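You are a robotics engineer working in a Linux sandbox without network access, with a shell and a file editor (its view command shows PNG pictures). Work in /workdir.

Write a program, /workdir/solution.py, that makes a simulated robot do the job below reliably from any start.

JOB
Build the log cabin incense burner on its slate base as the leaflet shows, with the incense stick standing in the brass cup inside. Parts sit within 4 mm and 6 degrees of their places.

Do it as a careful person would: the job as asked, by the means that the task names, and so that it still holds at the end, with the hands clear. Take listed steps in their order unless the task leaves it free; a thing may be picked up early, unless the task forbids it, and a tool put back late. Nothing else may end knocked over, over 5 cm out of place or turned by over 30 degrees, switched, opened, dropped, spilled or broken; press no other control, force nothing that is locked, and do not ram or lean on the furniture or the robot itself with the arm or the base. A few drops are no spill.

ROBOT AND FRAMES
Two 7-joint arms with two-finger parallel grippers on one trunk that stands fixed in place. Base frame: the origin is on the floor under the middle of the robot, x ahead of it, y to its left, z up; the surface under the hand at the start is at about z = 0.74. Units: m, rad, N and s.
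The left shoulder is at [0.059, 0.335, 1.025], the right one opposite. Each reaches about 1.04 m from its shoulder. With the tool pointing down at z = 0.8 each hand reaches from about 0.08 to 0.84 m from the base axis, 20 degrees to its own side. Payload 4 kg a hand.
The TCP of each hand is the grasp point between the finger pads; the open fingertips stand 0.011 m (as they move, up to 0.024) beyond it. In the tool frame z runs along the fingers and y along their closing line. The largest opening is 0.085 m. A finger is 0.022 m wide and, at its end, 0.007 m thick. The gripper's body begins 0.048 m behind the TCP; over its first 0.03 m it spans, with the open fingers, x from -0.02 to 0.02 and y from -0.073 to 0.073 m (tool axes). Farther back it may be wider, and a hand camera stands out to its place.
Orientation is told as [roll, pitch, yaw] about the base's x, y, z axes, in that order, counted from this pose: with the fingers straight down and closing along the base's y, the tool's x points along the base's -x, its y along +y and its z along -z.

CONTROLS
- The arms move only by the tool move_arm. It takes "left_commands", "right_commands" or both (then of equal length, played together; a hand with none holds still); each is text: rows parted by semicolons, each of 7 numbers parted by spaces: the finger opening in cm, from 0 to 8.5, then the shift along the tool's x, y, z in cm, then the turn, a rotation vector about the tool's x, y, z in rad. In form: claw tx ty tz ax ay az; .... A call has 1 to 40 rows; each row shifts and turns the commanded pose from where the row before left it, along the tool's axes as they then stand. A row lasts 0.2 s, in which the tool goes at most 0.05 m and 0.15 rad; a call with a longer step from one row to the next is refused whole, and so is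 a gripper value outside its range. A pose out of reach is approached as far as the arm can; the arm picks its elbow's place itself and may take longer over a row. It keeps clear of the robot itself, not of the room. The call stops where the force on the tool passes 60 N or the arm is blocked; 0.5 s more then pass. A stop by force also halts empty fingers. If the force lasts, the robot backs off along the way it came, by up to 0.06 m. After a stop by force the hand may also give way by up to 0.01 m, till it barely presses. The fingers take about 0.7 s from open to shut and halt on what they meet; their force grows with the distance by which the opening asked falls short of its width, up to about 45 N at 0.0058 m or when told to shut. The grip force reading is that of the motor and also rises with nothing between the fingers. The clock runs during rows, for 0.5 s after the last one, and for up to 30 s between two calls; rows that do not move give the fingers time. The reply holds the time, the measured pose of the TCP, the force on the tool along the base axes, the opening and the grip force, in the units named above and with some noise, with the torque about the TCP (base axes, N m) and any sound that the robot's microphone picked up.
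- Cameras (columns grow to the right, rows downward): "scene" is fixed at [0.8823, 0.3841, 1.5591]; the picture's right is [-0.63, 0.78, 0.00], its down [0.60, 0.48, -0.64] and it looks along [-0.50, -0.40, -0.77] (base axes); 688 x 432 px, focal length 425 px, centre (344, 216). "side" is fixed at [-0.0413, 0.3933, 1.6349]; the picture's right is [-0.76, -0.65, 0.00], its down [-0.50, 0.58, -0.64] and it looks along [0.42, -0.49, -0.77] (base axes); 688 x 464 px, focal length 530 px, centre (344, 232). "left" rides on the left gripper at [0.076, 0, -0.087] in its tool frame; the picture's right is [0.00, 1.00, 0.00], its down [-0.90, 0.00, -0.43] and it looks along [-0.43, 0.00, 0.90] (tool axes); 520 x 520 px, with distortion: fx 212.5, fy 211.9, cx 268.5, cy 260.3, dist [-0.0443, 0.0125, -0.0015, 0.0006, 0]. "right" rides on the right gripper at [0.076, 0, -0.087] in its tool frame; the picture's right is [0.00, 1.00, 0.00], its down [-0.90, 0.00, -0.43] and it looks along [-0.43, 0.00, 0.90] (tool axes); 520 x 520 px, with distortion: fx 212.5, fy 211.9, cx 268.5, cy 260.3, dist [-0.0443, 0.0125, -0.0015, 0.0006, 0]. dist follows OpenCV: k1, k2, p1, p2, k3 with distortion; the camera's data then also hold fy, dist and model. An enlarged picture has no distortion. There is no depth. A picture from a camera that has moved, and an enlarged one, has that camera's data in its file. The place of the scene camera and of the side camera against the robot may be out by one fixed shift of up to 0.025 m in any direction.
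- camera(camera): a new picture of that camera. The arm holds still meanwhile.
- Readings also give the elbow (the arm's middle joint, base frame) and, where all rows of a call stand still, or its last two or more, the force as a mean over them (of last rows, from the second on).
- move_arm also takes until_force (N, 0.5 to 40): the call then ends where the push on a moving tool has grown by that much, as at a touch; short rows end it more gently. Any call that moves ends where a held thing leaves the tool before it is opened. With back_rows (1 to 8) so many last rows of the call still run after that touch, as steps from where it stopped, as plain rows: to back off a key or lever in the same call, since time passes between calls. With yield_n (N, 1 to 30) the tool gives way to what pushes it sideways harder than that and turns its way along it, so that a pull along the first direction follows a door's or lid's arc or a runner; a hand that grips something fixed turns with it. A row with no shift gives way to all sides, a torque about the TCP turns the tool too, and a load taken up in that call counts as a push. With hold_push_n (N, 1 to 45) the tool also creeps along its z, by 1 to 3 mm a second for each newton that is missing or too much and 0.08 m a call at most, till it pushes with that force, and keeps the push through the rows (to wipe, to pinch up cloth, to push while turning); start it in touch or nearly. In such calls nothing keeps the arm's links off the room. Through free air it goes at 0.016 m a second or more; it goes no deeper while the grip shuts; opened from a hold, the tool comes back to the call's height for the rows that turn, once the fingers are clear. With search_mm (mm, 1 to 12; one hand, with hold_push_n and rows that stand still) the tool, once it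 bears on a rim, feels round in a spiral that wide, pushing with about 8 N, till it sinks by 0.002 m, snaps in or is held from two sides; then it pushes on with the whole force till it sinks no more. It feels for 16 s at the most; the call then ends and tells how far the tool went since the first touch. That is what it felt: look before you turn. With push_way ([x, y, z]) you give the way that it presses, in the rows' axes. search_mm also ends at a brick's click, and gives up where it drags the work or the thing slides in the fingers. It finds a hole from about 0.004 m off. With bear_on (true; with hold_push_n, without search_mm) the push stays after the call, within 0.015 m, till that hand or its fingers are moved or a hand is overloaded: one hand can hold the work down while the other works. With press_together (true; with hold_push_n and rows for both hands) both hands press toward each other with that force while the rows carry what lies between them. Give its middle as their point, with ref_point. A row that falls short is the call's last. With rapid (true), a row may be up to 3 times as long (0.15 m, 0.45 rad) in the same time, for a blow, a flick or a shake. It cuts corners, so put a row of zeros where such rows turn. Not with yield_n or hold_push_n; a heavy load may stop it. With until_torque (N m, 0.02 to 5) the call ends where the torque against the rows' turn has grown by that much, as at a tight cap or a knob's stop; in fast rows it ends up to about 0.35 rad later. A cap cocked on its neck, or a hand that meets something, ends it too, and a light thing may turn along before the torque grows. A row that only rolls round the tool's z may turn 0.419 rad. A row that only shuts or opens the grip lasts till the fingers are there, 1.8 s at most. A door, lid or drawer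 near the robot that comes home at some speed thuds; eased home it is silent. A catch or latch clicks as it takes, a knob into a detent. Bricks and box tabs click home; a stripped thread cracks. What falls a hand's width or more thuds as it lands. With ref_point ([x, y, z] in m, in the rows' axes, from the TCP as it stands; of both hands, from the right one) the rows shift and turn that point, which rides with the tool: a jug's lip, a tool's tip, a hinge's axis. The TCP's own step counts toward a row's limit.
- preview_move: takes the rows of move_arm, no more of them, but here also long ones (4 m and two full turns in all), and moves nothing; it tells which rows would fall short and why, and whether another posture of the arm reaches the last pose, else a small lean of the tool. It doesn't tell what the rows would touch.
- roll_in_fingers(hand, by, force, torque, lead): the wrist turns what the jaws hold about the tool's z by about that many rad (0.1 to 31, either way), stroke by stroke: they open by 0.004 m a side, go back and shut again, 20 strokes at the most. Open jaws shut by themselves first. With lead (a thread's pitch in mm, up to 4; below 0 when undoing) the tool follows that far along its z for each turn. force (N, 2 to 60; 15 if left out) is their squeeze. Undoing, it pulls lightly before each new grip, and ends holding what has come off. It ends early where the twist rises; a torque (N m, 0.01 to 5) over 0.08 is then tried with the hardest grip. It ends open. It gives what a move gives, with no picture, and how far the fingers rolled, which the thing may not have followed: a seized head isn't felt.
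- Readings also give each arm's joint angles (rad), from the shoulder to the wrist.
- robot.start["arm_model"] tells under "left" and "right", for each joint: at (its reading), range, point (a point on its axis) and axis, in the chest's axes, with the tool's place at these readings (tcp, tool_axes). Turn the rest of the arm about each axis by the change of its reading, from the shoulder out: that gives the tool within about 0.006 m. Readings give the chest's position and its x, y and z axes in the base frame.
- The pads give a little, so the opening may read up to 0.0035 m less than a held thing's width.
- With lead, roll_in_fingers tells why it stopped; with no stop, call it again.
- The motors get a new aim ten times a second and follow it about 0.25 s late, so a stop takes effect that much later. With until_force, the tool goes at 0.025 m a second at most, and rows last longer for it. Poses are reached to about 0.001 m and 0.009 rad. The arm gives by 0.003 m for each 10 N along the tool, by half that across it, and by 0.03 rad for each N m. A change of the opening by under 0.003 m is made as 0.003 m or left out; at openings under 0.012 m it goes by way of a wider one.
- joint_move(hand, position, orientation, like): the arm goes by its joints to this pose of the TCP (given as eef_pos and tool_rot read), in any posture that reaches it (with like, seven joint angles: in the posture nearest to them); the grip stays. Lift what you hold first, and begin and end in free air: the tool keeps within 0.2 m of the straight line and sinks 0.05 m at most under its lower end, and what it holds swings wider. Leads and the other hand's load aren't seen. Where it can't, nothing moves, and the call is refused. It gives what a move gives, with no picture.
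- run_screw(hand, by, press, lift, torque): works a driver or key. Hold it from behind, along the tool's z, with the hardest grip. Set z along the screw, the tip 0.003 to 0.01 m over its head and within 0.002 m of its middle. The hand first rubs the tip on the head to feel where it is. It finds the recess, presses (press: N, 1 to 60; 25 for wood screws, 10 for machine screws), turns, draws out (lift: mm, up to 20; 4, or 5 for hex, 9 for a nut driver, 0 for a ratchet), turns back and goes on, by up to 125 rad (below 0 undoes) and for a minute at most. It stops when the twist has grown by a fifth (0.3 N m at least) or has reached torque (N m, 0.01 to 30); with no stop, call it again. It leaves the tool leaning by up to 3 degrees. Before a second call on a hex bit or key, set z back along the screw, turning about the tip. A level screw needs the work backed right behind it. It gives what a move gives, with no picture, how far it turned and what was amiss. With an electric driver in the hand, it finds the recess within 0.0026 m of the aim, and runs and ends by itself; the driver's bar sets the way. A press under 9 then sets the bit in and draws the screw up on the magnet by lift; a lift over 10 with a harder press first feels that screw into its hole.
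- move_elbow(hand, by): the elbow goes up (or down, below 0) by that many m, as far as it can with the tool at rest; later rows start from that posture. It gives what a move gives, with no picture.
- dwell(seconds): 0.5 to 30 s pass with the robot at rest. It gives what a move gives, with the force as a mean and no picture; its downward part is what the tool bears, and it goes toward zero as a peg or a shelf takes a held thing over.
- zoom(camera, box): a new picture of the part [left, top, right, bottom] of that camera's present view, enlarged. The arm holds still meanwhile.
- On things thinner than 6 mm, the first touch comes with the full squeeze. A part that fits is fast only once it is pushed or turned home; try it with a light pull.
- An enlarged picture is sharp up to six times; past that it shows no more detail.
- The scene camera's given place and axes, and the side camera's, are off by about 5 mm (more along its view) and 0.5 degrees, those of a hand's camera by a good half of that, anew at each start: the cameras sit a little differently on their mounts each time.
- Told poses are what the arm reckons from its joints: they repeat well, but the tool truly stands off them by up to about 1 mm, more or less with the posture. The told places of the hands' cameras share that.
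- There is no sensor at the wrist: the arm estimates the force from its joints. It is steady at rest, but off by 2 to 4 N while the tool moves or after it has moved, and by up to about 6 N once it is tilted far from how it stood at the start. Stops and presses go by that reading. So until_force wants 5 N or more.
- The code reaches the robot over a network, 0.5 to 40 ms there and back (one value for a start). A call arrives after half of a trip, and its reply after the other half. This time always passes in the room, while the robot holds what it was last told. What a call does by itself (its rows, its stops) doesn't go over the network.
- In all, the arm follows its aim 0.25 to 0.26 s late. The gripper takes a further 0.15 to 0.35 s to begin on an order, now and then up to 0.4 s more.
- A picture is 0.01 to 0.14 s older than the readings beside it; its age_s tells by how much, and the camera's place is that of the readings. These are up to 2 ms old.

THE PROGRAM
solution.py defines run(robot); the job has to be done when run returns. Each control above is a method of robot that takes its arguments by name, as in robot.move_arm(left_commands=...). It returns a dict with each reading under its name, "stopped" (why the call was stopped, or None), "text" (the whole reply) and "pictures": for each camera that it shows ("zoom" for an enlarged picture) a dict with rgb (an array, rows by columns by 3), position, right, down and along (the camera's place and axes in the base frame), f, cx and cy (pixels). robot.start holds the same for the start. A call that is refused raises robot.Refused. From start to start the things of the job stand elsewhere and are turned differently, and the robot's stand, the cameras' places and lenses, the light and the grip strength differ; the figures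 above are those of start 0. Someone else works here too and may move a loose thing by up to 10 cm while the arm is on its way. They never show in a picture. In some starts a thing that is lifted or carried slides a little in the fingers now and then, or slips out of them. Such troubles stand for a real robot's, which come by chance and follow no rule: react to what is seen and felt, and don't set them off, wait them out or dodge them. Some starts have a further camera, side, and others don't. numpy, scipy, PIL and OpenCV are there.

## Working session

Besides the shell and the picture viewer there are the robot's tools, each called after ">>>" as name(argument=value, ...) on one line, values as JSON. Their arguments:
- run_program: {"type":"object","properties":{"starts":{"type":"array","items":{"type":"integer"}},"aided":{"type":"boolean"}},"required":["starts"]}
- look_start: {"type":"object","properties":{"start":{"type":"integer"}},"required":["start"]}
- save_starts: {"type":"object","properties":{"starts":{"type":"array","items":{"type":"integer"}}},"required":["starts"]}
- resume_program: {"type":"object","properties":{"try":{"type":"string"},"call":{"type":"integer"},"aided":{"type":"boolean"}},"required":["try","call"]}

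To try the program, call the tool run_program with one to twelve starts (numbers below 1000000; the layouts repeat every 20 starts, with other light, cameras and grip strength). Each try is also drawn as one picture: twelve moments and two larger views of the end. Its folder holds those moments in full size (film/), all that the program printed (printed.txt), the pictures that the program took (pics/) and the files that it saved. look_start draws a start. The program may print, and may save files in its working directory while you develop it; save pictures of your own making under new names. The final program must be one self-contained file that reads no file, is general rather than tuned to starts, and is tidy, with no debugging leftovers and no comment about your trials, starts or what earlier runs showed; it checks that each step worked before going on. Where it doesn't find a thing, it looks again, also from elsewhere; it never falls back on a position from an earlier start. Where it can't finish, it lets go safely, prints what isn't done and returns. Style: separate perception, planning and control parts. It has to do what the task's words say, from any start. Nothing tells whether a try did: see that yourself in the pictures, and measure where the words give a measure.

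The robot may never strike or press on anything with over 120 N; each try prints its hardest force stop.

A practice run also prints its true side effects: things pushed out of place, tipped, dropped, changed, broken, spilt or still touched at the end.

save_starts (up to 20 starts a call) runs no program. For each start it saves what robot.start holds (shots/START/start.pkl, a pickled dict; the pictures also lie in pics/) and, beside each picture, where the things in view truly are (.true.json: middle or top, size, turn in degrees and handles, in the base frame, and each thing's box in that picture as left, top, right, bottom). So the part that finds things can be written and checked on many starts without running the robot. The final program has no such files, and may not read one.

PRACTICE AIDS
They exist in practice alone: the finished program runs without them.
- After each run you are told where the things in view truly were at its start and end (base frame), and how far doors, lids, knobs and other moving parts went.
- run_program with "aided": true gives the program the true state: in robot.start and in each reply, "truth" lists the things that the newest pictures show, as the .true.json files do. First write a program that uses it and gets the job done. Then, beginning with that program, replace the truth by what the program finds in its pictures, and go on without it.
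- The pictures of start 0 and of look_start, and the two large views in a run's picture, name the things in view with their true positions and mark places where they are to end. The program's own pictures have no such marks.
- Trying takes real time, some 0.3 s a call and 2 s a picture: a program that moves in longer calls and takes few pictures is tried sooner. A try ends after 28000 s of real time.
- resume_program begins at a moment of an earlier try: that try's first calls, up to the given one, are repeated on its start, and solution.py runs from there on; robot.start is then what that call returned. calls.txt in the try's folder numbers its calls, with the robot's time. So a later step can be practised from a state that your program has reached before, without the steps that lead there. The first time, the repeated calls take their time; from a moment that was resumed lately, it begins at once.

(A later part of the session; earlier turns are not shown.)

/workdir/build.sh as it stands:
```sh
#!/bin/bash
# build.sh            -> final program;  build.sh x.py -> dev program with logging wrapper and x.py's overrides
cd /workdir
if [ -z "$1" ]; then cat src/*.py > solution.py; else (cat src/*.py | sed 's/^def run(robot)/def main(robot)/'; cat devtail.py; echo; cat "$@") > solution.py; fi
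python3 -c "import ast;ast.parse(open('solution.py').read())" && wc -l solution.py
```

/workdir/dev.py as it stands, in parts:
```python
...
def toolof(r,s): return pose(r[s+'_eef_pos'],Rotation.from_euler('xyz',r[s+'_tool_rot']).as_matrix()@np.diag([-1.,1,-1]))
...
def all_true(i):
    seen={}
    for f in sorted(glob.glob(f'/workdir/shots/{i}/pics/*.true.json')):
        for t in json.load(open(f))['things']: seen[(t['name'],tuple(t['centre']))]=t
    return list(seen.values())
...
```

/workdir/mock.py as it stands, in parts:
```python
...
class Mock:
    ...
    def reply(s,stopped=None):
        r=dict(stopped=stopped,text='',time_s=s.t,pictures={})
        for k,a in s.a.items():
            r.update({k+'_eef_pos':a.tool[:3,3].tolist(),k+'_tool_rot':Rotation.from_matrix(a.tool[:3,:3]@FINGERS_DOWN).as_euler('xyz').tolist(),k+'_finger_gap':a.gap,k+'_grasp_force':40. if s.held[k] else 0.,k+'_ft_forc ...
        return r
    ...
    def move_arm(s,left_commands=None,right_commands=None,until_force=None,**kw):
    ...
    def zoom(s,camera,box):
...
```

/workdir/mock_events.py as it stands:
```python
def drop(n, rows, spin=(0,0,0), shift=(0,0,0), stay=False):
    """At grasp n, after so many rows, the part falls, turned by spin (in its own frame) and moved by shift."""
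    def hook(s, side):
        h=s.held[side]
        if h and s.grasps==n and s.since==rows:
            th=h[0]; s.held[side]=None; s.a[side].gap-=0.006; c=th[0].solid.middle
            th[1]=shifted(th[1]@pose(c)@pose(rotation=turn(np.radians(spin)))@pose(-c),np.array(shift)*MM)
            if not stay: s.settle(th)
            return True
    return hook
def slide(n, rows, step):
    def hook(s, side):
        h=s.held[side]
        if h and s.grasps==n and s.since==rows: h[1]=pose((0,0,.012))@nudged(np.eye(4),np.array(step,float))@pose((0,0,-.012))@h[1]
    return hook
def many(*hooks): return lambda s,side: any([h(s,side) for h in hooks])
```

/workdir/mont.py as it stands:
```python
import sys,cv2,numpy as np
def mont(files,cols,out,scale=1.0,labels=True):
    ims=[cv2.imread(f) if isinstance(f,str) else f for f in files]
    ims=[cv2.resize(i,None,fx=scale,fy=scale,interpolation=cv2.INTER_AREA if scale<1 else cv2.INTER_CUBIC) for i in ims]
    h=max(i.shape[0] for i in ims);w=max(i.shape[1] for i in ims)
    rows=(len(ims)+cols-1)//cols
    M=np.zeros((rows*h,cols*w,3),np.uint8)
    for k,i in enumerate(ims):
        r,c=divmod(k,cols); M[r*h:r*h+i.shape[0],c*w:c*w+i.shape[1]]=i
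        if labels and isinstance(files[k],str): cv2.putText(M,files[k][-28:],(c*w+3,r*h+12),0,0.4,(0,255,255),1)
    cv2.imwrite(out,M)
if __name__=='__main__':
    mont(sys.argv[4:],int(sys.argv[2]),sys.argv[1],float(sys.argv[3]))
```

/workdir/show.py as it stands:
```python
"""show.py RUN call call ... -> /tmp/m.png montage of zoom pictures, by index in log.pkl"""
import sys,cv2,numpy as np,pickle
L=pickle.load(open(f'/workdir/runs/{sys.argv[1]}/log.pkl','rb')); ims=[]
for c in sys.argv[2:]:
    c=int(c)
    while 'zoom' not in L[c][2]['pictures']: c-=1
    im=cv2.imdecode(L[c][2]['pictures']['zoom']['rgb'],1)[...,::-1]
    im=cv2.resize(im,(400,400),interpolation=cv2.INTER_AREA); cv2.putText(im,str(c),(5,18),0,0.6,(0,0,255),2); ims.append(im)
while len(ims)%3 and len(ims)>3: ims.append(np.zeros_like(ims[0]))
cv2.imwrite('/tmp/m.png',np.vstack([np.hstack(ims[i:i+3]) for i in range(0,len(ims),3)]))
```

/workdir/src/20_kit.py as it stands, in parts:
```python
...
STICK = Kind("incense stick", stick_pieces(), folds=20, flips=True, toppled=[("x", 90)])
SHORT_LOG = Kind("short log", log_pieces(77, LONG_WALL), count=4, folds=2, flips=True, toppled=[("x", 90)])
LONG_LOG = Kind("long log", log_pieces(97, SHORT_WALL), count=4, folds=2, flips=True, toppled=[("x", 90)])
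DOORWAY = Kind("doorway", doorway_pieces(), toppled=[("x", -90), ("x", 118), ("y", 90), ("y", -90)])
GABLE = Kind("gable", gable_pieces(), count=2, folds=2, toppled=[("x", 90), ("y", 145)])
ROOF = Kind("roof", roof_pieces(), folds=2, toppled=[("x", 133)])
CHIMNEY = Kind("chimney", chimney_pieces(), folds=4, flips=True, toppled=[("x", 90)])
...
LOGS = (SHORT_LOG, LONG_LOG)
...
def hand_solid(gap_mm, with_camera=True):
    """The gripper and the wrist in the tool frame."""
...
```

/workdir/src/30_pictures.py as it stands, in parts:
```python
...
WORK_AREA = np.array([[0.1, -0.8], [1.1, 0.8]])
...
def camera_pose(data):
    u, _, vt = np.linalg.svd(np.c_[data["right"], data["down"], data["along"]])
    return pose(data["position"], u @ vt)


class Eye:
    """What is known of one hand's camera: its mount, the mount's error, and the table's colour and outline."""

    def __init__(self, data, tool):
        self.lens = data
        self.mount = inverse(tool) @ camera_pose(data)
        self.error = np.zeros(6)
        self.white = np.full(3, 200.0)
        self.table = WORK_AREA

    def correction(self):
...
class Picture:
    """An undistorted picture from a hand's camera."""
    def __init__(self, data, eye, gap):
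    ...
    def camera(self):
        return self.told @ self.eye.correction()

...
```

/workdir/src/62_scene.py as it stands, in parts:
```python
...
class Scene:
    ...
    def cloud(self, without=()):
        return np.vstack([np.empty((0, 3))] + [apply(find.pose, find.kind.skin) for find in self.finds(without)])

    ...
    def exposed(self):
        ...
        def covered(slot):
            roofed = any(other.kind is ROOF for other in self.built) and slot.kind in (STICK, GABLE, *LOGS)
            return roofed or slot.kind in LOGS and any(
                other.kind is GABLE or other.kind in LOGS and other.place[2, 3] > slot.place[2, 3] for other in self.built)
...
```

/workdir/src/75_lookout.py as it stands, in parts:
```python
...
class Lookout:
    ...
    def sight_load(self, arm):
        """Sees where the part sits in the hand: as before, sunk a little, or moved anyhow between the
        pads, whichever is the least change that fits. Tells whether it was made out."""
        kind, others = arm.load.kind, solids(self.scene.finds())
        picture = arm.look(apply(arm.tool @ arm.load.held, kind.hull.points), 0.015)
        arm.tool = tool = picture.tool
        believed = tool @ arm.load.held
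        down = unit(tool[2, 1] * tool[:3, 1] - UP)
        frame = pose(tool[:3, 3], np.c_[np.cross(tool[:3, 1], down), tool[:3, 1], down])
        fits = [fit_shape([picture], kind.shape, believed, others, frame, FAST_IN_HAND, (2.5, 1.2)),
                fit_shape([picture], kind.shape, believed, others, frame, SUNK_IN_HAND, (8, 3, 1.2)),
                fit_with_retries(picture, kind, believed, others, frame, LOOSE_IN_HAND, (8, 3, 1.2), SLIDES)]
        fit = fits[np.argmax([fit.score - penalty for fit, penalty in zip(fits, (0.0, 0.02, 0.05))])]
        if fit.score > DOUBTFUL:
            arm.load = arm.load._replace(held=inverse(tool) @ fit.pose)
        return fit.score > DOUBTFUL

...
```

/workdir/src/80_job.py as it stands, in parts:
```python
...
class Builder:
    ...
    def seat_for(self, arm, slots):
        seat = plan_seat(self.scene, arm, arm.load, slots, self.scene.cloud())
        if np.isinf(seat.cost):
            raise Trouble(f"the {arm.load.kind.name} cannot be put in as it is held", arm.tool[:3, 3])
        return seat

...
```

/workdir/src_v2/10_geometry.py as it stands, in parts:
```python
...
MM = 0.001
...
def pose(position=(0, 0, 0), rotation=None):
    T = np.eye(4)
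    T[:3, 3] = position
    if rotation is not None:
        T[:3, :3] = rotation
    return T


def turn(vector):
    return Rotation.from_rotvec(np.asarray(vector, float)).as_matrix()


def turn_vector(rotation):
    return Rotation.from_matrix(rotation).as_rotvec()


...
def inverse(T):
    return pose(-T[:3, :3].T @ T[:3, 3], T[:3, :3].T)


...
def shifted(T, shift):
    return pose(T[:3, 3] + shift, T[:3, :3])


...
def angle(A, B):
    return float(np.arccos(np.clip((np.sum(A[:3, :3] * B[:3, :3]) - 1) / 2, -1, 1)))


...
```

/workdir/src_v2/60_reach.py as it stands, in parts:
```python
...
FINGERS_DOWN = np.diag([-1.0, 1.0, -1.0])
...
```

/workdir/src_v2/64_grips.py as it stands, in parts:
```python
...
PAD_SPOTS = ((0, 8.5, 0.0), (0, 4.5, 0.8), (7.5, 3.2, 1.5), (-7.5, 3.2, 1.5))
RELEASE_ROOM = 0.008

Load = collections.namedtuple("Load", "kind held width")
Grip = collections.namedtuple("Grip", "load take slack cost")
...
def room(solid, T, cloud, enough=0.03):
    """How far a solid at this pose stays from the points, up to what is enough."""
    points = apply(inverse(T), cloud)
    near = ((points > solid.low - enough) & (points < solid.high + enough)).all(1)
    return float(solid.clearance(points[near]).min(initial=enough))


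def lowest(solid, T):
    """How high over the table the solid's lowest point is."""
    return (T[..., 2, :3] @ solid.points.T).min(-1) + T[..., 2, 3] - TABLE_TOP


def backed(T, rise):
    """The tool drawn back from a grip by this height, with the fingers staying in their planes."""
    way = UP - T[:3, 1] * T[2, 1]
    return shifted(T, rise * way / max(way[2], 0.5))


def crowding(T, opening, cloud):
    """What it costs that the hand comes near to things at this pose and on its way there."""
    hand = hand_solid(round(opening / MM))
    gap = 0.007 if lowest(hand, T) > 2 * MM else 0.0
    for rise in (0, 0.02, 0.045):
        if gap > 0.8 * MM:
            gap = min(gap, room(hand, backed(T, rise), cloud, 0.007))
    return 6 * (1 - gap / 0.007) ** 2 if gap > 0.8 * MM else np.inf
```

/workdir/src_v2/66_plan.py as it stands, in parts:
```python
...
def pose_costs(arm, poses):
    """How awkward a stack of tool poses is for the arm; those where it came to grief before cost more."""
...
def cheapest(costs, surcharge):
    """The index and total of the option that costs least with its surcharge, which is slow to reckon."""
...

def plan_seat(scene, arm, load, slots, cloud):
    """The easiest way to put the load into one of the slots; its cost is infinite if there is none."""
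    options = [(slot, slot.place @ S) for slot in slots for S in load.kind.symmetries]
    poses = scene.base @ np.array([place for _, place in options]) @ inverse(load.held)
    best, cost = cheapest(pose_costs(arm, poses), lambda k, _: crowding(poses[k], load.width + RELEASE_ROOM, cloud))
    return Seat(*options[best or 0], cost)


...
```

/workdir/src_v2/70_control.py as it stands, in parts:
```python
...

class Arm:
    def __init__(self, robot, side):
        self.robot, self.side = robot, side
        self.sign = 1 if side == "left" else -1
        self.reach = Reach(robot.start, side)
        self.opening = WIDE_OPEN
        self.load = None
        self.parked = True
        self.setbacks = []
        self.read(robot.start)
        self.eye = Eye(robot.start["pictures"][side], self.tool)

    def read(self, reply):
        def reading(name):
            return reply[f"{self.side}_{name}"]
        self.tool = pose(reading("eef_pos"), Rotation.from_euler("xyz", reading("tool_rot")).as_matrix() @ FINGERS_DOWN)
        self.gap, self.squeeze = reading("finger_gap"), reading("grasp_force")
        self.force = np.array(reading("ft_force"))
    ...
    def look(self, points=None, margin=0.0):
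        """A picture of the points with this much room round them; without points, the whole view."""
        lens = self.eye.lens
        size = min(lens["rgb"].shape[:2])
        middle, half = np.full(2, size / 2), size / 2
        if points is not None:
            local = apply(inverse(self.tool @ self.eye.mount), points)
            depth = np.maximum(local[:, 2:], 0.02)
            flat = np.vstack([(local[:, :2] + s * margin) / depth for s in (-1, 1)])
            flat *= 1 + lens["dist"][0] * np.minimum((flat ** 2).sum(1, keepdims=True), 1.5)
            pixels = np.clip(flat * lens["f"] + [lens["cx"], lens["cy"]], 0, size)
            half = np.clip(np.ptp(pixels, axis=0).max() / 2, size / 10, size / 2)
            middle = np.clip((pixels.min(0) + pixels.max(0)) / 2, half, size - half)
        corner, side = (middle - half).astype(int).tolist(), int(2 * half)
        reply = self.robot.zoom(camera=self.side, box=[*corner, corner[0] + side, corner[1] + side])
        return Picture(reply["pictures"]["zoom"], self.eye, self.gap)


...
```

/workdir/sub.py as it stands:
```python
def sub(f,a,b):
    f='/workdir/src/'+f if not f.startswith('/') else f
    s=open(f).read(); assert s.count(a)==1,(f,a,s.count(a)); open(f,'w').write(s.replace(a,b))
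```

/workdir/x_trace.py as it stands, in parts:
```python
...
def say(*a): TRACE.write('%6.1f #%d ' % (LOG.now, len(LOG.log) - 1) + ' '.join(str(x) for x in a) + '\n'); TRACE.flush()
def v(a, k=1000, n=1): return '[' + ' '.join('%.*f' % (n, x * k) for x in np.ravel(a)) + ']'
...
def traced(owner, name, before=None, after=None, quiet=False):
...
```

```bash
cd /workdir; cat > t30.py <<'EOF'
from dev import *
L=pickle.load(open(f'runs/{sys.argv[1]}/log.pkl','rb')); a,b=int(sys.argv[2]),int(sys.argv[3]); last=None
for i,(n,k,r) in enumerate(L):
    if n=='move_arm' and a<=i<=b:
        s='left' if 'left_commands' in k else 'right'; T=toolof(last,s); T0=T.copy()
        rows=np.array([[float(x) for x in row.split()] for row in k[s+'_commands'].split(';')])
        for row in rows: T=T@pose(row[1:4]/100,turn(row[4:]))
        G=toolof(r,s)
        print(i,s,len(rows),'uf',k.get('until_force'),'cmd',np.round((T[:3,3]-T0[:3,3])*1000,1),'left',np.round((T[:3,3]-G[:3,3])*1000,1),'%.2f'%np.degrees(angle(T,G)),'F',r[s+'_ft_force'],'q',np.round(r[s+'_joint angles'],2),(r['stopped'] or '')[:30])
    if 'time_s' in r: last=r
EOF
python3 t30.py 012_start18 114 146
```

```text
114 left 11 uf None cmd [  30.6 -228.4  112.3] left [-0.8  0.2 -0.9] 0.26 F [0.7, 0.7, 0.2] q [ 1.04  0.65  0.52  1.58 -0.35  1.01 -1.98] 
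117 left 5 uf None cmd [ -0.6  -0.9 -64.8] left [-0.5 -0.8 -0.1] 0.50 F [-0.6, 0.3, 0.6] q [ 1.02  0.74  0.48  1.64 -0.41  0.87 -1.95] 
120 left 3 uf 8.0 cmd [ -0.8  -0.5 -21. ] left [-0.4  0.2 -1.3] 0.52 F [0.0, 1.0, 3.5] q [ 1.01  0.78  0.46  1.65 -0.42  0.81 -1.94] 
121 left 1 uf None cmd [0. 0. 0.] left [ 0.2 -0.4  1.9] 0.49 F [-0.4, 1.0, 0.8] q [ 1.01  0.78  0.46  1.65 -0.42  0.82 -1.94] 
122 left 5 uf None cmd [-0.2  0.  70. ] left [ 0.7  0.8 -0.4] 0.00 F [0.2, 0.5, 0.5] q [ 1.05  0.67  0.51  1.59 -0.35  0.98 -1.99] 
124 left 15 uf None cmd [ -86.  -250.6    8.8] left [-0.2 -0.2  0.1] 0.33 F [-0.2, 1.0, 0.4] q [ 1.15  0.96  0.11  0.88 -0.09  1.3  -1.03] 
126 left 4 uf None cmd [ -1.9  -0.4 -77.4] left [-0.2 -0.6  0.4] 0.24 F [0.2, 1.0, 0.7] q [ 1.15  1.04  0.1   0.96 -0.09  1.14 -1.03] 
128 left 2 uf 8.0 cmd [  0.2  -0.3 -27.6] left [-0.7  0.3 -0.8] 0.38 F [-0.6, 1.4, 2.0] q [ 1.14  1.08  0.09  0.98 -0.1   1.09 -1.02] 
129 left 1 uf None cmd [0. 0. 0.] left [ 0.  -0.1  0. ] 0.00 F [-0.8, 1.5, 2.1] q [ 1.14  1.08  0.09  0.98 -0.1   1.09 -1.02] 
131 left 11 uf None cmd [138.4 179.9 110.7] left [ 1.1  0.  -0.2] 0.32 F [-0.9, 0.8, -0.3] q [ 0.83  0.78  0.12  1.23 -0.08  1.13 -0.7 ] 
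134 left 4 uf None cmd [  1.3  -0.2 -50.6] left [-0.4  0.7  0.6] 0.11 F [0.0, 1.1, 0.7] q [ 0.82  0.85  0.11  1.27 -0.09  1.02 -0.69] 
137 left 3 uf 8.0 cmd [ -0.1   1.2 -20. ] left [-0.6  0.2 -2.1] 0.25 F [0.5, 0.9, 3.7] q [ 0.81  0.87  0.11  1.28 -0.1   0.99 -0.68] 
138 left 4 uf None cmd [ 1.7  2.3 18.4] left [ 0.8 -0.4  1.2] 0.53 F [0.4, 0.8, -0.3] q [ 0.81  0.84  0.11  1.29 -0.1   1.   -0.69] 
141 left 3 uf 8.0 cmd [ -1.6  -2.4 -19.1] left [-0.5  0.3 -1.9] 0.10 F [-0.4, 1.1, 4.1] q [ 0.81  0.87  0.11  1.29 -0.09  0.97 -0.68] 
142 left 4 uf None cmd [ 1.5  2.5 18.4] left [ 0.5 -0.1  2.9] 0.24 F [-1.4, 1.2, -1.1] q [ 0.82  0.85  0.11  1.28 -0.09  1.01 -0.69] 
145 left 3 uf 12.8 cmd [ -1.7  -2.2 -17.5] left [-0.1 -0.  -1.9] 0.22 F [-1.1, 1.0, 2.8] q [ 0.82  0.87  0.11  1.3  -0.09  0.97 -0.69] 
146 left 4 uf None cmd [ 2.1  2.5 18.6] left [ 0.5 -0.1  1.9] 0.50 F [-0.7, 0.8, 0.5] q [ 0.82  0.84  0.12  1.3  -0.08  0.98 -0.69] 
```

```bash
cd /workdir && cat > t31.py <<'EOF'
from dev import *
for run in sys.argv[1:]:
    L=pickle.load(open(f'runs/{run}/log.pkl','rb')); st=L[0][2]; D={'left':[], 'right':[]}
    for i,(n,k,r) in enumerate(L):
        if 'time_s' in r: last=r
        if n=='zoom':
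            s=k['camera']; M=inverse(toolof(last,s))@camera_pose(r['pictures']['zoom']); D[s].append(np.r_[M[:3,3]*1000,turn_vector(M[:3,:3])*57.3])
    for s in D:
        M=inverse(toolof(st,s))@camera_pose(st['pictures'][s]); d=np.array(D[s])
        print(run,s,'start',np.round(np.r_[M[:3,3]*1000,turn_vector(M[:3,:3])*57.3],1),'zooms',np.round(np.median(d,0),1),np.round(d.std(0),2))
EOF
python3 t31.py 012_start18 012_start16 012_start13 012_start14 012_start1
```

```text
012_start18 left start [ 75.2   0.8 -87.4 -20.1 -20.   88.4] zooms [ 77.2  -0.9 -87.5 -19.9 -20.   88.4] [0.57 0.93 0.16 0.06 0.08 0.04]
012_start18 right start [ 75.6   0.1 -87.2 -20.1 -20.   88.4] zooms [ 76.6   0.2 -87.2 -19.9 -19.9  88.4] [0.4  0.48 0.17 0.07 0.08 0.04]
012_start16 left start [ 75.2  -0.8 -86.4 -20.  -20.   88.4] zooms [ 76.5   0.5 -86.3 -20.  -20.   88.5] [0.62 0.56 0.15 0.04 0.04 0.04]
012_start16 right start [ 76.3  -0.4 -87.3 -19.9 -20.   88.5] zooms [ 76.1   0.2 -87.1 -20.  -20.   88.5] [0.33 0.28 0.2  0.05 0.04 0.04]
012_start13 left start [ 76.4  -1.1 -87.2 -20.1 -20.1  88.3] zooms [ 76.4   0.9 -87.2 -19.9 -19.9  88.4] [0.66 0.53 0.16 0.1  0.06 0.03]
012_start13 right start [ 76.8  -0.5 -87.  -20.1 -20.1  88.4] zooms [ 76.   -0.3 -87.1 -20.1 -19.9  88.4] [0.23 0.41 0.19 0.12 0.06 0.03]
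012_start14 left start [ 75.4   0.1 -87.1 -20.  -20.   88.3] zooms [ 77.1  -0.  -87.3 -20.  -20.   88.3] [0.57 0.69 0.2  0.05 0.08 0.05]
012_start14 right start [ 75.7  -0.5 -87.  -19.9 -20.   88.3] zooms [ 76.1   0.3 -87.2 -20.1 -20.   88.3] [0.34 0.31 0.18 0.06 0.07 0.04]
012_start1 left start [ 76.6  -1.1 -87.2 -20.  -20.   88.2] zooms [ 76.6   0.6 -87.3 -20.  -20.   88.3] [0.8  0.4  0.18 0.04 0.04 0.04]
012_start1 right start [ 76.8  -0.1 -87.3 -19.9 -19.9  88.3] zooms [ 76.   -0.1 -87.1 -20.  -20.   88.3] [0.22 0.33 0.15 0.05 0.04 0.04]
```

```bash
cd /workdir && cat > t31.py <<'EOF'
from dev import *
for run in sys.argv[1:]:
    L=pickle.load(open(f'runs/{run}/log.pkl','rb')); st=L[0][2]; D={s:[(toolof(st,s),camera_pose(st['pictures'][s]))] for s in('left','right')}
    for i,(n,k,r) in enumerate(L):
        if 'time_s' in r: last=r
        if n=='zoom': s=k['camera']; D[s].append((toolof(last,s),camera_pose(r['pictures']['zoom'])))
    for s in D:
        A=np.vstack([np.c_[T[:3,:3],np.eye(3)[:,:2]] for T,C in D[s]]); b=np.concatenate([C[:3,3]-T[:3,3] for T,C in D[s]])*1000
        x=np.linalg.lstsq(A,b,rcond=None)[0]; res=(b-A@x).reshape(-1,3); x4=np.linalg.lstsq(A[:15],b[:15],rcond=None)[0]
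        print(run,s,len(D[s]),'m,w',np.round(x,2),'first5',np.round(x4,2),'res',np.round(res.std(0),2),np.round(np.abs(res).max(0),2))
EOF
python3 t31.py 012_start18 012_start16 012_start13 012_start14 012_start1
```

```text
012_start18 left 84 m,w [ 76.3   -0.02 -87.47   1.     0.97] first5 [ 76.37   0.01 -87.45   1.08   0.91] res [0.15 0.18 0.16] [0.39 0.46 0.5 ]
012_start18 right 84 m,w [ 76.32  -0.01 -87.24   0.68   0.07] first5 [ 76.35   0.07 -87.28   0.8   -0.05] res [0.17 0.18 0.16] [0.46 0.68 0.39]
012_start16 left 96 m,w [ 75.89  -0.02 -86.27   0.53  -0.77] first5 [ 75.84   0.1  -86.13   0.61  -0.75] res [0.13 0.2  0.14] [0.35 0.48 0.44]
012_start16 right 57 m,w [ 76.32  -0.   -87.1    0.01  -0.42] first5 [ 76.57  -0.14 -87.06   0.13  -0.3 ] res [0.17 0.18 0.19] [0.42 0.46 0.57]
012_start13 left 76 m,w [ 76.63  -0.05 -87.2   -0.09  -1.13] first5 [ 76.66   0.09 -87.17  -0.18  -1.22] res [0.17 0.18 0.16] [0.47 0.53 0.46]
012_start13 right 61 m,w [ 76.35   0.03 -87.12  -0.43  -0.34] first5 [ 76.44   0.   -87.11  -0.35  -0.36] res [0.17 0.15 0.19] [0.48 0.42 0.65]
012_start14 left 86 m,w [ 76.32  -0.01 -87.27   1.04   0.2 ] first5 [ 76.25   0.08 -87.2    1.     0.09] res [0.14 0.18 0.19] [0.48 0.47 0.54]
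012_start14 right 61 m,w [ 76.3   -0.07 -87.14   0.5   -0.22] first5 [ 76.46  -0.1  -87.2    0.57  -0.23] res [0.19 0.14 0.19] [0.51 0.35 0.35]
012_start1 left 84 m,w [ 76.34  -0.02 -87.33  -0.37  -1.02] first5 [ 76.28  -0.   -87.36  -0.23  -1.06] res [0.14 0.15 0.17] [0.33 0.48 0.47]
012_start1 right 53 m,w [ 76.31  -0.01 -87.11  -0.39  -0.24] first5 [ 76.38   0.09 -87.06  -0.49  -0.11] res [0.18 0.18 0.15] [0.49 0.5  0.37]
```

```bash
cd /workdir && cp -r src src_v3 && python3 - <<'EOF'
from sub import sub
sub('30_pictures.py','''    def __init__(self, data, tool):
        self.lens = data
        self.mount = inverse(tool) @ camera_pose(data)
        self.error = np.zeros(6)
        self.white = np.full(3, 200.0)
        self.table = WORK_AREA
''','''    def __init__(self, data, reading):
        self.lens = data
        self.mount = inverse(reading) @ camera_pose(data)
        self.pairs = [(reading, camera_pose(data))]
        self.offset = np.zeros(3)
        self.error = np.zeros(6)
        self.white = np.full(3, 200.0)
        self.table = WORK_AREA

    def compare(self, data, reading):
        """The camera's told places stand off the tool's readings by a small fixed shift, which the wrist's
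        turns tell apart from the mount."""
        self.pairs.append((reading, camera_pose(data)))
        rows = [np.c_[tool[:3, :3], np.eye(3)] for tool, _ in self.pairs] + [0.2 * np.eye(6)[3:]]
        gaps = [camera[:3, 3] - tool[:3, 3] for tool, camera in self.pairs] + [np.zeros(3)]
        self.mount[:3, 3], self.offset = np.split(np.linalg.lstsq(np.vstack(rows), np.hstack(gaps), rcond=None)[0], 2)
''')
sub('70_control.py','''        self.read(robot.start)
        self.eye = Eye(robot.start["pictures"][side], self.tool)

    def read(self, reply):
        def reading(name):
            return reply[f"{self.side}_{name}"]
        self.tool = pose(reading("eef_pos"), Rotation.from_euler("xyz", reading("tool_rot")).as_matrix() @ FINGERS_DOWN)
''','''        self.eye = Eye(robot.start["pictures"][side], tool_reading(robot.start, side))
        self.read(robot.start)

    def read(self, reply):
        def reading(name):
            return reply[f"{self.side}_{name}"]
        self.told = tool_reading(reply, self.side)
        self.tool = shifted(self.told, self.eye.offset)
''')
sub('70_control.py','''class Arm:
''','''def tool_reading(reply, side):
    rotation = Rotation.from_euler("xyz", reply[f"{side}_tool_rot"]).as_matrix()
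    return pose(reply[f"{side}_eef_pos"], rotation @ FINGERS_DOWN)


class Arm:
    """One arm: where its tool is, what it holds, and the poses at which it came to grief."""

''')
sub('70_control.py','''        reply = self.robot.zoom(camera=self.side, box=[*corner, corner[0] + side, corner[1] + side])
        return Picture(reply["pictures"]["zoom"], self.eye, self.gap)
''','''        data = self.robot.zoom(camera=self.side, box=[*corner, corner[0] + side, corner[1] + side])["pictures"]["zoom"]
        self.eye.compare(data, self.told)
        picture = Picture(data, self.eye, self.gap)
        self.tool = picture.tool
        return picture
''')
sub('75_lookout.py','''        arm.tool = tool = picture.tool
        believed''','''        tool = arm.tool
        believed''')
sub('62_scene.py','''slot.kind in (STICK, GABLE, *LOGS)
''','''slot.kind not in (ROOF, CHIMNEY)
''')
sub('64_grips.py','''def crowding(T, opening, cloud):
    """What it costs that the hand comes near to things at this pose and on its way there."""
    hand = hand_solid(round(opening / MM))
    gap = 0.007 if lowest(hand, T) > 2 * MM else 0.0
    for rise in (0, 0.02, 0.045):
        if gap > 0.8 * MM:
            gap = min(gap, room(hand, backed(T, rise), cloud, 0.007))
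    return 6 * (1 - gap / 0.007) ** 2 if gap > 0.8 * MM else np.inf
''','''def crowding(T, opening, cloud, least=CLEAR):
    """What it costs that the hand comes near to things at this pose and on its way there."""
    hand = hand_solid(round(opening / MM))
    gap = 0.007 if lowest(hand, T) > least + MM else least
    for rise in (0, 0.02, 0.045):
        if gap > least:
            gap = min(gap, room(hand, backed(T, rise), cloud, 0.007))
    return 6 * (1 - gap / 0.007) ** 2 if gap > least else np.inf
''')
sub('64_grips.py','''RELEASE_ROOM = 0.008
''','''RELEASE_ROOM = 0.008
CLEAR, GRAZING = 0.8 * MM, -1.0 * MM
''')
sub('66_plan.py','''def plan_seat(scene, arm, load, slots, cloud):''','''def plan_seat(scene, arm, load, slots, cloud, least=CLEAR):''')
sub('66_plan.py','''    best, cost = cheapest(pose_costs(arm, poses), lambda k, _: crowding(poses[k], load.width + RELEASE_ROOM, cloud))
''','''    best, cost = cheapest(pose_costs(arm, poses),
                          lambda k, _: crowding(poses[k], load.width + RELEASE_ROOM, cloud, least))
''')
sub('80_job.py','''slots, self.scene.cloud())
        if np.isinf''','''slots, self.scene.cloud(), GRAZING)
        if np.isinf''')
EOF
cat devtail.py; cat mock.py | head -120
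```

```text
# ---- development wrapper ----
import pickle, time, json
class Logged:
    def __init__(self, robot):
        self._r = robot; self.Refused = robot.Refused; self.start = robot.start; self.log = []; self.truth = robot.start.get('truth')
        self.add('start', {}, robot.start); self.t0 = time.time(); self.now = 0
    def add(self, name, kw, r):
        c = dict(r); c['pictures'] = {k: {**p, 'rgb': cv2.imencode('.png', np.asarray(p['rgb']), [cv2.IMWRITE_PNG_COMPRESSION, 1])[1]} for k, p in r.get('pictures', {}).items()}
        self.log.append((name, kw, c))
        if r.get('truth') is not None: self.truth = r['truth']
        self.now = r.get('time_s', getattr(self, 'now', 0))
    def __getattr__(self, name):
        def call(**kw):
            r = getattr(self._r, name)(**kw); self.add(name, kw, r); return r
        return call
def run(robot):
    global LOG
    LOG = Logged(robot)
    try: main(LOG)
    finally:
        pickle.dump(LOG.log, open('log.pkl', 'wb')); print('END t=%.0f real=%.0f cpu=%.0f calls=%d' % (LOG.now, time.time() - LOG.t0, time.process_time(), len(LOG.log) - 1))
"""python3 mock.py LAYOUT [events]  - runs solution.py against a kinematic stand-in (dev only)."""
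import sys,os,pickle,glob,json,time
os.makedirs('/workdir/mockrun',exist_ok=True); os.chdir('/workdir/mockrun')
exec(open('/workdir/solution.py').read())
TN={'slate base':BASE,'incense stick':STICK,'short notched log':SHORT_LOG,'long notched log':LONG_LOG,'cabin gable':GABLE,'cabin doorway':DOORWAY,'cabin roof':ROOF,'stone chimney':CHIMNEY,'log cabin leaflet':LEAFLET}
PAINT=np.array([[0,0,0],[-.75,.35,-.2],[-.5,-.085,.155],[-.8,-.46,-.14],[-.8,.77,0],[-.8,.03,-.42],[-.1,.01,.06],[-.4,.2,-.95],[-2.1,.02,0]])
class Mock:
    class Refused(Exception): pass
    def __init__(s,i,hook=None):
        s.start=pickle.load(open(f'/workdir/shots/{i}/start.pkl','rb')); seen={}
        for f in sorted(glob.glob(f'/workdir/shots/{i}/pics/*.true.json')):
            for t in json.load(open(f))['things']: seen[(t['name'],tuple(t['centre']))]=t
        s.things=[[TN[t['name']],pose(t['centre'])@about('z',t['yaw'])@pose(-TN[t['name']].solid.middle)] for t in seen.values() if t['name'] in TN]
        for t in s.things: t[1][2,3]=0.74-t[0].solid.low[2]
        s.base=[t for t in s.things if t[0] is BASE][0]
        if not any(t[0] is LEAFLET for t in s.things): s.things.append([LEAFLET,pose((s.base[1][0,3]+.29,0,.74))@about('z',-90)])
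        s.x0=min(apply(t[1],t[0].hull.points)[:,0].min() for t in s.things)-0.01
        s.a={k:Arm(s,k) for k in('left','right')}; s.held={k:None for k in s.a}; s.t=0; s.rng=np.random.default_rng(i); s.hook=hook; s.grasps=0; s.since=0
        s.err={k:nudged(np.eye(4),s.rng.normal(0,1,6)*[.002,.002,.003,.003,.003,.003]) for k in s.a}
    def reply(s,stopped=None):
        r=dict(stopped=stopped,text='',time_s=s.t,pictures={})
        for k,a in s.a.items():
            r.update({k+'_eef_pos':a.tool[:3,3].tolist(),k+'_tool_rot':Rotation.from_matrix(a.tool[:3,:3]@FINGERS_DOWN).as_euler('xyz').tolist(),k+'_finger_gap':a.gap,k+'_grasp_force':40. if s.held[k] else 0.,k+'_ft_force':[0,0,0],k+'_wrist_torque':[0,0,0],k+'_joint angles':[0]*6+[a.twist*a.reach.twist_sign]})
        return r
    def settle(s,th):
        k,T=th
        for step in STEPS:
            for g in step:
                for S in k.symmetries:
                    Q=s.base[1]@g.place@S
                    if g.kind is k and distance(Q@pose(k.solid.middle),T@pose(k.solid.middle))<0.004 and (angle(Q,T)<0.06 or (k is STICK and abs(T[2,2])>.99)):
                        print('placed %s err %.1f %.1f'%(k.name,distance(Q@pose(k.solid.middle),T@pose(k.solid.middle))*1000,np.degrees(angle(Q,T)))); th[1]=Q; return
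        faces=k.hull.pieces[0].planes[:,:3] if k not in(SHORT_LOG,LONG_LOG) else np.array([[0,1,0],[0,-1,0],[0,0,1],[0,0,-1.]])
        n=T[:3,:3]@faces[np.argmin(faces@T[2,:3])]; ax=np.cross(n,-UP); c=apply(T,k.solid.middle)
        R=turn(unit(ax)*np.arctan2(np.linalg.norm(ax),-n[2]))@T[:3,:3]; T=pose(c-R@k.solid.middle,R); q=apply(inverse(s.base[1]),c); th[1]=shifted(T,(0.016*(abs(q[0])<.115 and -.112<q[1]<.085)-lowest(k.solid,T))*UP); print('let go of',k.name,np.round(c,3),'up',np.round(R[2],2))
    def move_arm(s,left_commands=None,right_commands=None,until_force=None,**kw):
        side='left' if left_commands else 'right'; a=s.a[side]; rows=np.array([r.split() for r in (left_commands or right_commands).split(';')],float); assert len(rows)<=40
        for r in rows:
            assert np.linalg.norm(r[1:4])<=5.0 and np.linalg.norm(r[4:])<=0.15 and 0<=r[0]<=8.5,r
            T=a.tool@pose(r[1:4]/100,turn(r[4:])); span,bend,tw=a.reach.posture(T); tw=a.twist+wrap(tw-a.twist); s.t+=0.2
            if span>0.733 or span<0.25 or abs(tw)>3.4: print('OUT OF REACH',side,span,tw); break
            a.tool,a.twist=T,tw; h=s.held[side]
            if h: h[0][1]=T@h[1]
            if h and r[0]/100>a.gap+0.001: s.held[side]=None; s.settle(h[0])
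            if not s.held[side]:
                old,a.gap=a.gap,r[0]/100
                for th in s.things if a.gap<old else []:
                    p=apply(inverse(T)@th[1],th[0].skin); p=p[(np.abs(p[:,0])<.011)&(np.abs(p[:,1])<old/2+.002)&(p[:,2]<.022)&(p[:,2]>-.012)]
                    if len(p) and np.ptp(p[:,1])>a.gap:
                        a.gap=np.ptp(p[:,1]); H=shifted(inverse(T)@th[1],[0,-(p[:,1].max()+p[:,1].min())/2,0]); k=np.abs(H[1,:3]).argmax(); n=H[:3,k]*np.sign(H[1,k])
                        if th[0] is not STICK: H=pose((0,0,.015))@pose(rotation=turn(np.cross(n,[0,1,0])))@pose((0,0,-.015))@H
                        s.held[side]=[th,H]; s.grasps+=1; s.since=0; break
            s.since+=1; hand=hand_solid(round(a.gap*1000))
            for th in s.things:
                if not(s.held[side] and th is s.held[side][0]) and distance(th[1],T)<.4:
                    cloud=apply(th[1],th[0].skin)
                    if room(hand,T,cloud)<-.0015: print('HAND HITS',th[0].name,'t',round(s.t,1))
                    if s.held[side] and room(s.held[side][0][0].solid,s.held[side][0][1],cloud)<-.003 and not until_force and np.any(r[1:]): print('LOAD HITS',th[0].name,'t',round(s.t,1))
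            if s.hook and s.hook(s,side): s.t+=.5; return s.reply('the held thing left the tool')
        s.t+=0.5; return s.reply()
    def dwell(s,seconds): s.t+=seconds; return s.reply()
    def zoom(s,camera,box):
        a=s.a[camera]; told=a.tool@a.eye.mount; C=told@s.err[camera]; z=520/(box[2]-box[0]); f=212.5*z; c=(np.array([268.5,260.3])-box[:2])*z; assert min(box)>=0 and max(box)<=520,box
        N=260; u,v=np.meshgrid((np.arange(N)+.5)*520/N,(np.arange(N)+.5)*520/N); rays=unit(np.c_[(u.ravel()-c[0])/f,(v.ravel()-c[1])/f,np.ones(N*N)])@C[:3,:3].T
        d,n,m,w=cast_all([(t[0].solid,t[1]) for t in s.things]+[(hand_solid(round(a.gap*1000),False),a.tool)],C[:3,3],rays)
        X=C[:3,3]+rays*((0.74-C[2,3])/np.minimum(rays[:,2],-1e-3))[:,None]; m[(w<0)&((X[:,0]<s.x0)|(X[:,0]>s.x0+.72)|(np.abs(X[:,1])>.66))]=WOOD
        l,r,b=PAINT[m].T; l=l+np.where(w<0,0,0.3*(n@[.3,.4,.86]-.86))
        rgb=(np.exp(np.c_[r,0*r,b]+(l-(r+b)/3)[:,None])*np.array([206,192,166])-6).reshape(N,N,3).astype(np.float32)
        rgb=cv2.GaussianBlur(cv2.resize(rgb,(520,520)),(0,0),.8)+s.rng.normal(0,1.2,(520,520,3))
        return dict(stopped=None,text='',pictures={'zoom':dict(rgb=rgb.clip(0,255).astype(np.uint8),position=told[:3,3],right=told[:3,0],down=told[:3,1],along=told[:3,2],f=f,cx=c[0],cy=c[1])})
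if __name__=='__main__':
    hook=None
    if len(sys.argv)>2: exec(open('/workdir/mock_events.py').read()); hook=eval(sys.argv[2])
    run(Mock(int(sys.argv[1]),hook))
```

```bash
cd /workdir && cat > x_drop.py <<'EOF'
# dev only: lets go of parts during the lift, to practise the recovery
MOST_SETBACKS = 30
DROPS = {SHORT_LOG: 2, LONG_LOG: 2, STICK: 1, DOORWAY: 1, GABLE: 0, ROOF: 0, CHIMNEY: 1}
DROP_ROWS = (3, 8)
_rng = np.random.default_rng(); _armed = [False]; _rest = {}
def _pick_before(self, plan): _armed[0] = plan.part.rest == 0 and DROPS[plan.part.kind] > 0 and _rest.get(plan.part.kind, 0) <= 0
traced(Builder, 'pick', before=_pick_before)
def _put(r, dt, self, arm, slots): _rest[slots[0].kind] = 0
traced(Builder, 'put_in', after=_put)
_send = Arm.send
def send(self, rows, **options):
    if self.load and _armed[0] and len(rows) > 5:
        _armed[0] = False; kind = self.load.kind; DROPS[kind] -= 1; _rest[kind] = 1
        k = min(int(_rng.integers(*DROP_ROWS)), len(rows) - 3); shut = self.opening
        text = self.text(rows[:k]); self.opening = self.load.width + 0.012
        text += ';' + self.text(rows[k:k + 3] + [np.zeros(6)]); self.opening = shut
        self.read(self.robot.move_arm(**{f"{self.side}_commands": text}))
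        say('DROP', kind.name, 'row', k, 'at', v(self.tool[:3, 3], n=0))
        rows = [np.zeros(6)]
    return _send(self, rows, **options)
Arm.send = send
EOF
./build.sh x_trace.py && export OMP_NUM_THREADS=1 && time python3 mock.py 3 2>&1 | tail -22 && ./build.sh x_trace.py x_drop.py
```

```text
1991 solution.py
placed incense stick err 0.2 88.3
placed short log err 1.0 0.7
placed short log err 1.1 0.6
placed long log err 1.4 0.6
placed long log err 1.2 0.7
placed short log err 1.3 0.6
the short log is not where it was; looking again
stopped: the short log was not found
not done: short log, long log, long log, doorway, gable, gable, roof, chimney
END t=271 real=141 cpu=144 calls=262
2012 solution.py
real	2m22.018s
user	2m12.078s
sys	0m11.646s
```

```bash
cd /workdir && head -8 mockrun/trace.txt | cut -c1-900; grep -n -B6 -A14 "TROUBLE" mockrun/trace.txt | cut -c1-200 | head -60
```

```text
   6.8 #3 search 1s slate base 0.93 [555 -86 755] r0;
  18.3 #9    fit calibrate slate base s0.99 n1894 d [-6.3 1.3 0.1] [0.0 0.0 0.0] eye [-4.1 -0.5 -2.5 9.9 1.1 -0.9]
  30.4 #18 search 1s slate base 0.79 [555 -87 755] r0;
  42.3 #24    fit calibrate slate base s0.98 n1777 d [-5.5 1.6 -0.1] [-0.0 -0.0 0.2] eye [4.3 -5.0 1.1 -1.6 -2.1 -1.1]
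  49.4 #30 search 1s leaflet 0.98 [868 -78 872] r0;
  49.4 #30 search 4s long log 0.99 [428 172 753] r0; short log 0.97 [407 -507 753] r0; roof 0.97 [640 -340 785] r0; long log 0.96 [398 -284 753] r0; long log 0.95 [354 155 752] r0; long log 0.96 [566 230 753] r0; short log 0.95 [436 -370 752] r0; short log 0.92 [528 -541 753] r0; gable 0.91 [806 252 771] r0; gable 0.91 [678 229 770] r0; incense stick 0.87 [362 -148 755] r0; doorway 0.84 [709 54 768] r0; chimney 0.71 [481 79 757] r0;
  50.5 #31 REVIEW [380 0]
  58.5 #39    fit fitted slate base s0.97 n940 d [0.0 0.2 0.2] [-0.0 0.0 0.0]
144- 169.5 #164    fit sight_cabin slate base s0.95 n203 d [-0.1 -0.0 -0.0] [-0.0 -0.0 -0.0]
145- 170.6 #165   move right True  left [-0.0 0.0 -0.0] 0.0deg F [0.0 0.0 0.0] gap 25.6 sq 40
146- 172.8 #168    fit sight_cabin slate base s0.97 n271 d [0.4 -0.1 0.3] [-0.1 0.0 0.0]
147- 172.8 #168    explain short log 0.96 [553 -156 795] rNone up[0.00 -0.00 1.00];
148- 172.8 #168 PICK 0s left short log 0.91 [519 247 753] r0; of 168 z [0.00 -0.00 -1.00] open 34 cost 1.3
149- 180.0 #171    fit fit_with_ret short log s0.97 n352 d [0.1 0.5 0.1] [-0.0 0.0 0.0]
150: 180.0 #171 TROUBLE the short log is not where it was [519 247 753] 14.5s after grasp []
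151- 181.1 #172 REVIEW [519 247]
152- 189.3 #180    explain gable 0.94 [678 229 772] r0;
153- 189.3 #180    explain long log 0.96 [566 230 753] r0;
154- 189.3 #180    explain chimney 0.84 [481 79 757] r0;
155- 189.3 #180    explain short log 0.00 [519 247 753] r0;
156- 189.3 #180 stray 3s short log -> short log 0.00 [521 207 754] r0;
157- 189.3 #180 stray 3s short log -> short log 0.00 [521 207 754] r0;
158- 189.3 #180 reviewed 8s built 6 missing ['short log'] TRUE
159- 189.3 #180 REVIEW [620 260]
160- 196.3 #188 stray 3s short log -> short log 0.00 [519 247 753] r0;
161- 196.3 #188    explain gable 0.96 [806 252 772] r0;
162- 196.3 #188    explain gable 0.95 [678 229 771] r0;
163- 196.3 #188    explain long log 0.97 [566 230 753] r0;
164- 196.3 #188 stray 3s short log -> short log 0.00 [521 207 753] r0;
```

```bash
cd /workdir && python3 - <<'EOF'
from dev import *
for t in all_true(3): print(t['name'],np.round(np.array(t['centre'])*1000),t.get('yaw'))
EOF
sed -n 8,30p mockrun/trace.txt | cut -c1-200; cp mockrun/log.pkl /tmp/mocklog.pkl; mkdir -p runs/mock; cp mockrun/log.pkl runs/mock/; python3 show.py mock 171 174 176 178 180 39
```

```text
slate base [549. -85. 754.] -98.0
incense stick [ 361. -149.  755.] -35.0
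short notched log [ 407. -507.  753.] 99.0
long notched log [354. 155. 753.] -87.0
short notched log [ 418. -286.  753.] -7.0
long notched log [428. 172. 753.] -92.0
short notched log [ 436. -370.  753.] -11.0
long notched log [520. 227. 753.] -88.0
short notched log [ 528. -541.  753.] 150.0
long notched log [566. 230. 753.] -90.0
cabin gable [806. 252. 772.] 93.0
cabin gable [678. 229. 772.] 160.0
cabin doorway [709.  54. 768.] -54.0
cabin roof [ 640. -340.  786.] -90.0
stone chimney [481.  79. 757.] 170.0
log cabin leaflet [868. -78. 873.] -86.0
  58.5 #39    fit fitted slate base s0.97 n940 d [0.0 0.2 0.2] [-0.0 0.0 0.0]
  58.5 #39 stray 3s short log -> short log 0.00 [521 207 754] r0;
  58.5 #39    explain long log 0.98 [428 172 753] r0;
  58.5 #39    explain long log 0.94 [354 155 753] r0;
  58.5 #39    explain incense stick 0.93 [361 -149 755] r0;
  58.5 #39    explain chimney 0.83 [481 79 757] r0;
  58.5 #39 stray 3s short log -> short log 0.00 [521 207 754] r0;
  58.5 #39 reviewed 8s built 0 missing ['short log'] TRUE
  58.5 #39 REVIEW [380 260]
  66.3 #47 stray 2s short log -> short log 0.00 [519 247 754] r0;
  66.3 #47    explain long log 0.99 [566 230 753] r0;
  66.3 #47    explain long log 0.97 [428 172 753] r0;
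  66.3 #47    explain long log 0.98 [354 155 753] r0;
  66.3 #47    explain chimney 0.85 [481 79 757] r0;
  66.3 #47 stray 2s short log -> short log 0.00 [519 247 754] r0;
  66.3 #47 reviewed 7s built 0 missing ['short log'] TRUE
  66.3 #47 REVIEW [380 -260]
  76.8 #56 stray 1s short log -> short log 0.00 [0 0 0] r0;
  76.8 #56    explain long log 0.97 [399 -284 753] r0;
  76.8 #56    explain short log 0.98 [436 -370 753] r0;
  76.8 #56    explain incense stick 0.92 [361 -149 755] r0;
  76.8 #56 stray 1s short log -> short log 0.00 [0 0 0] r0;
  76.8 #56 reviewed 4s built 0 missing ['short log'] TRUE
```

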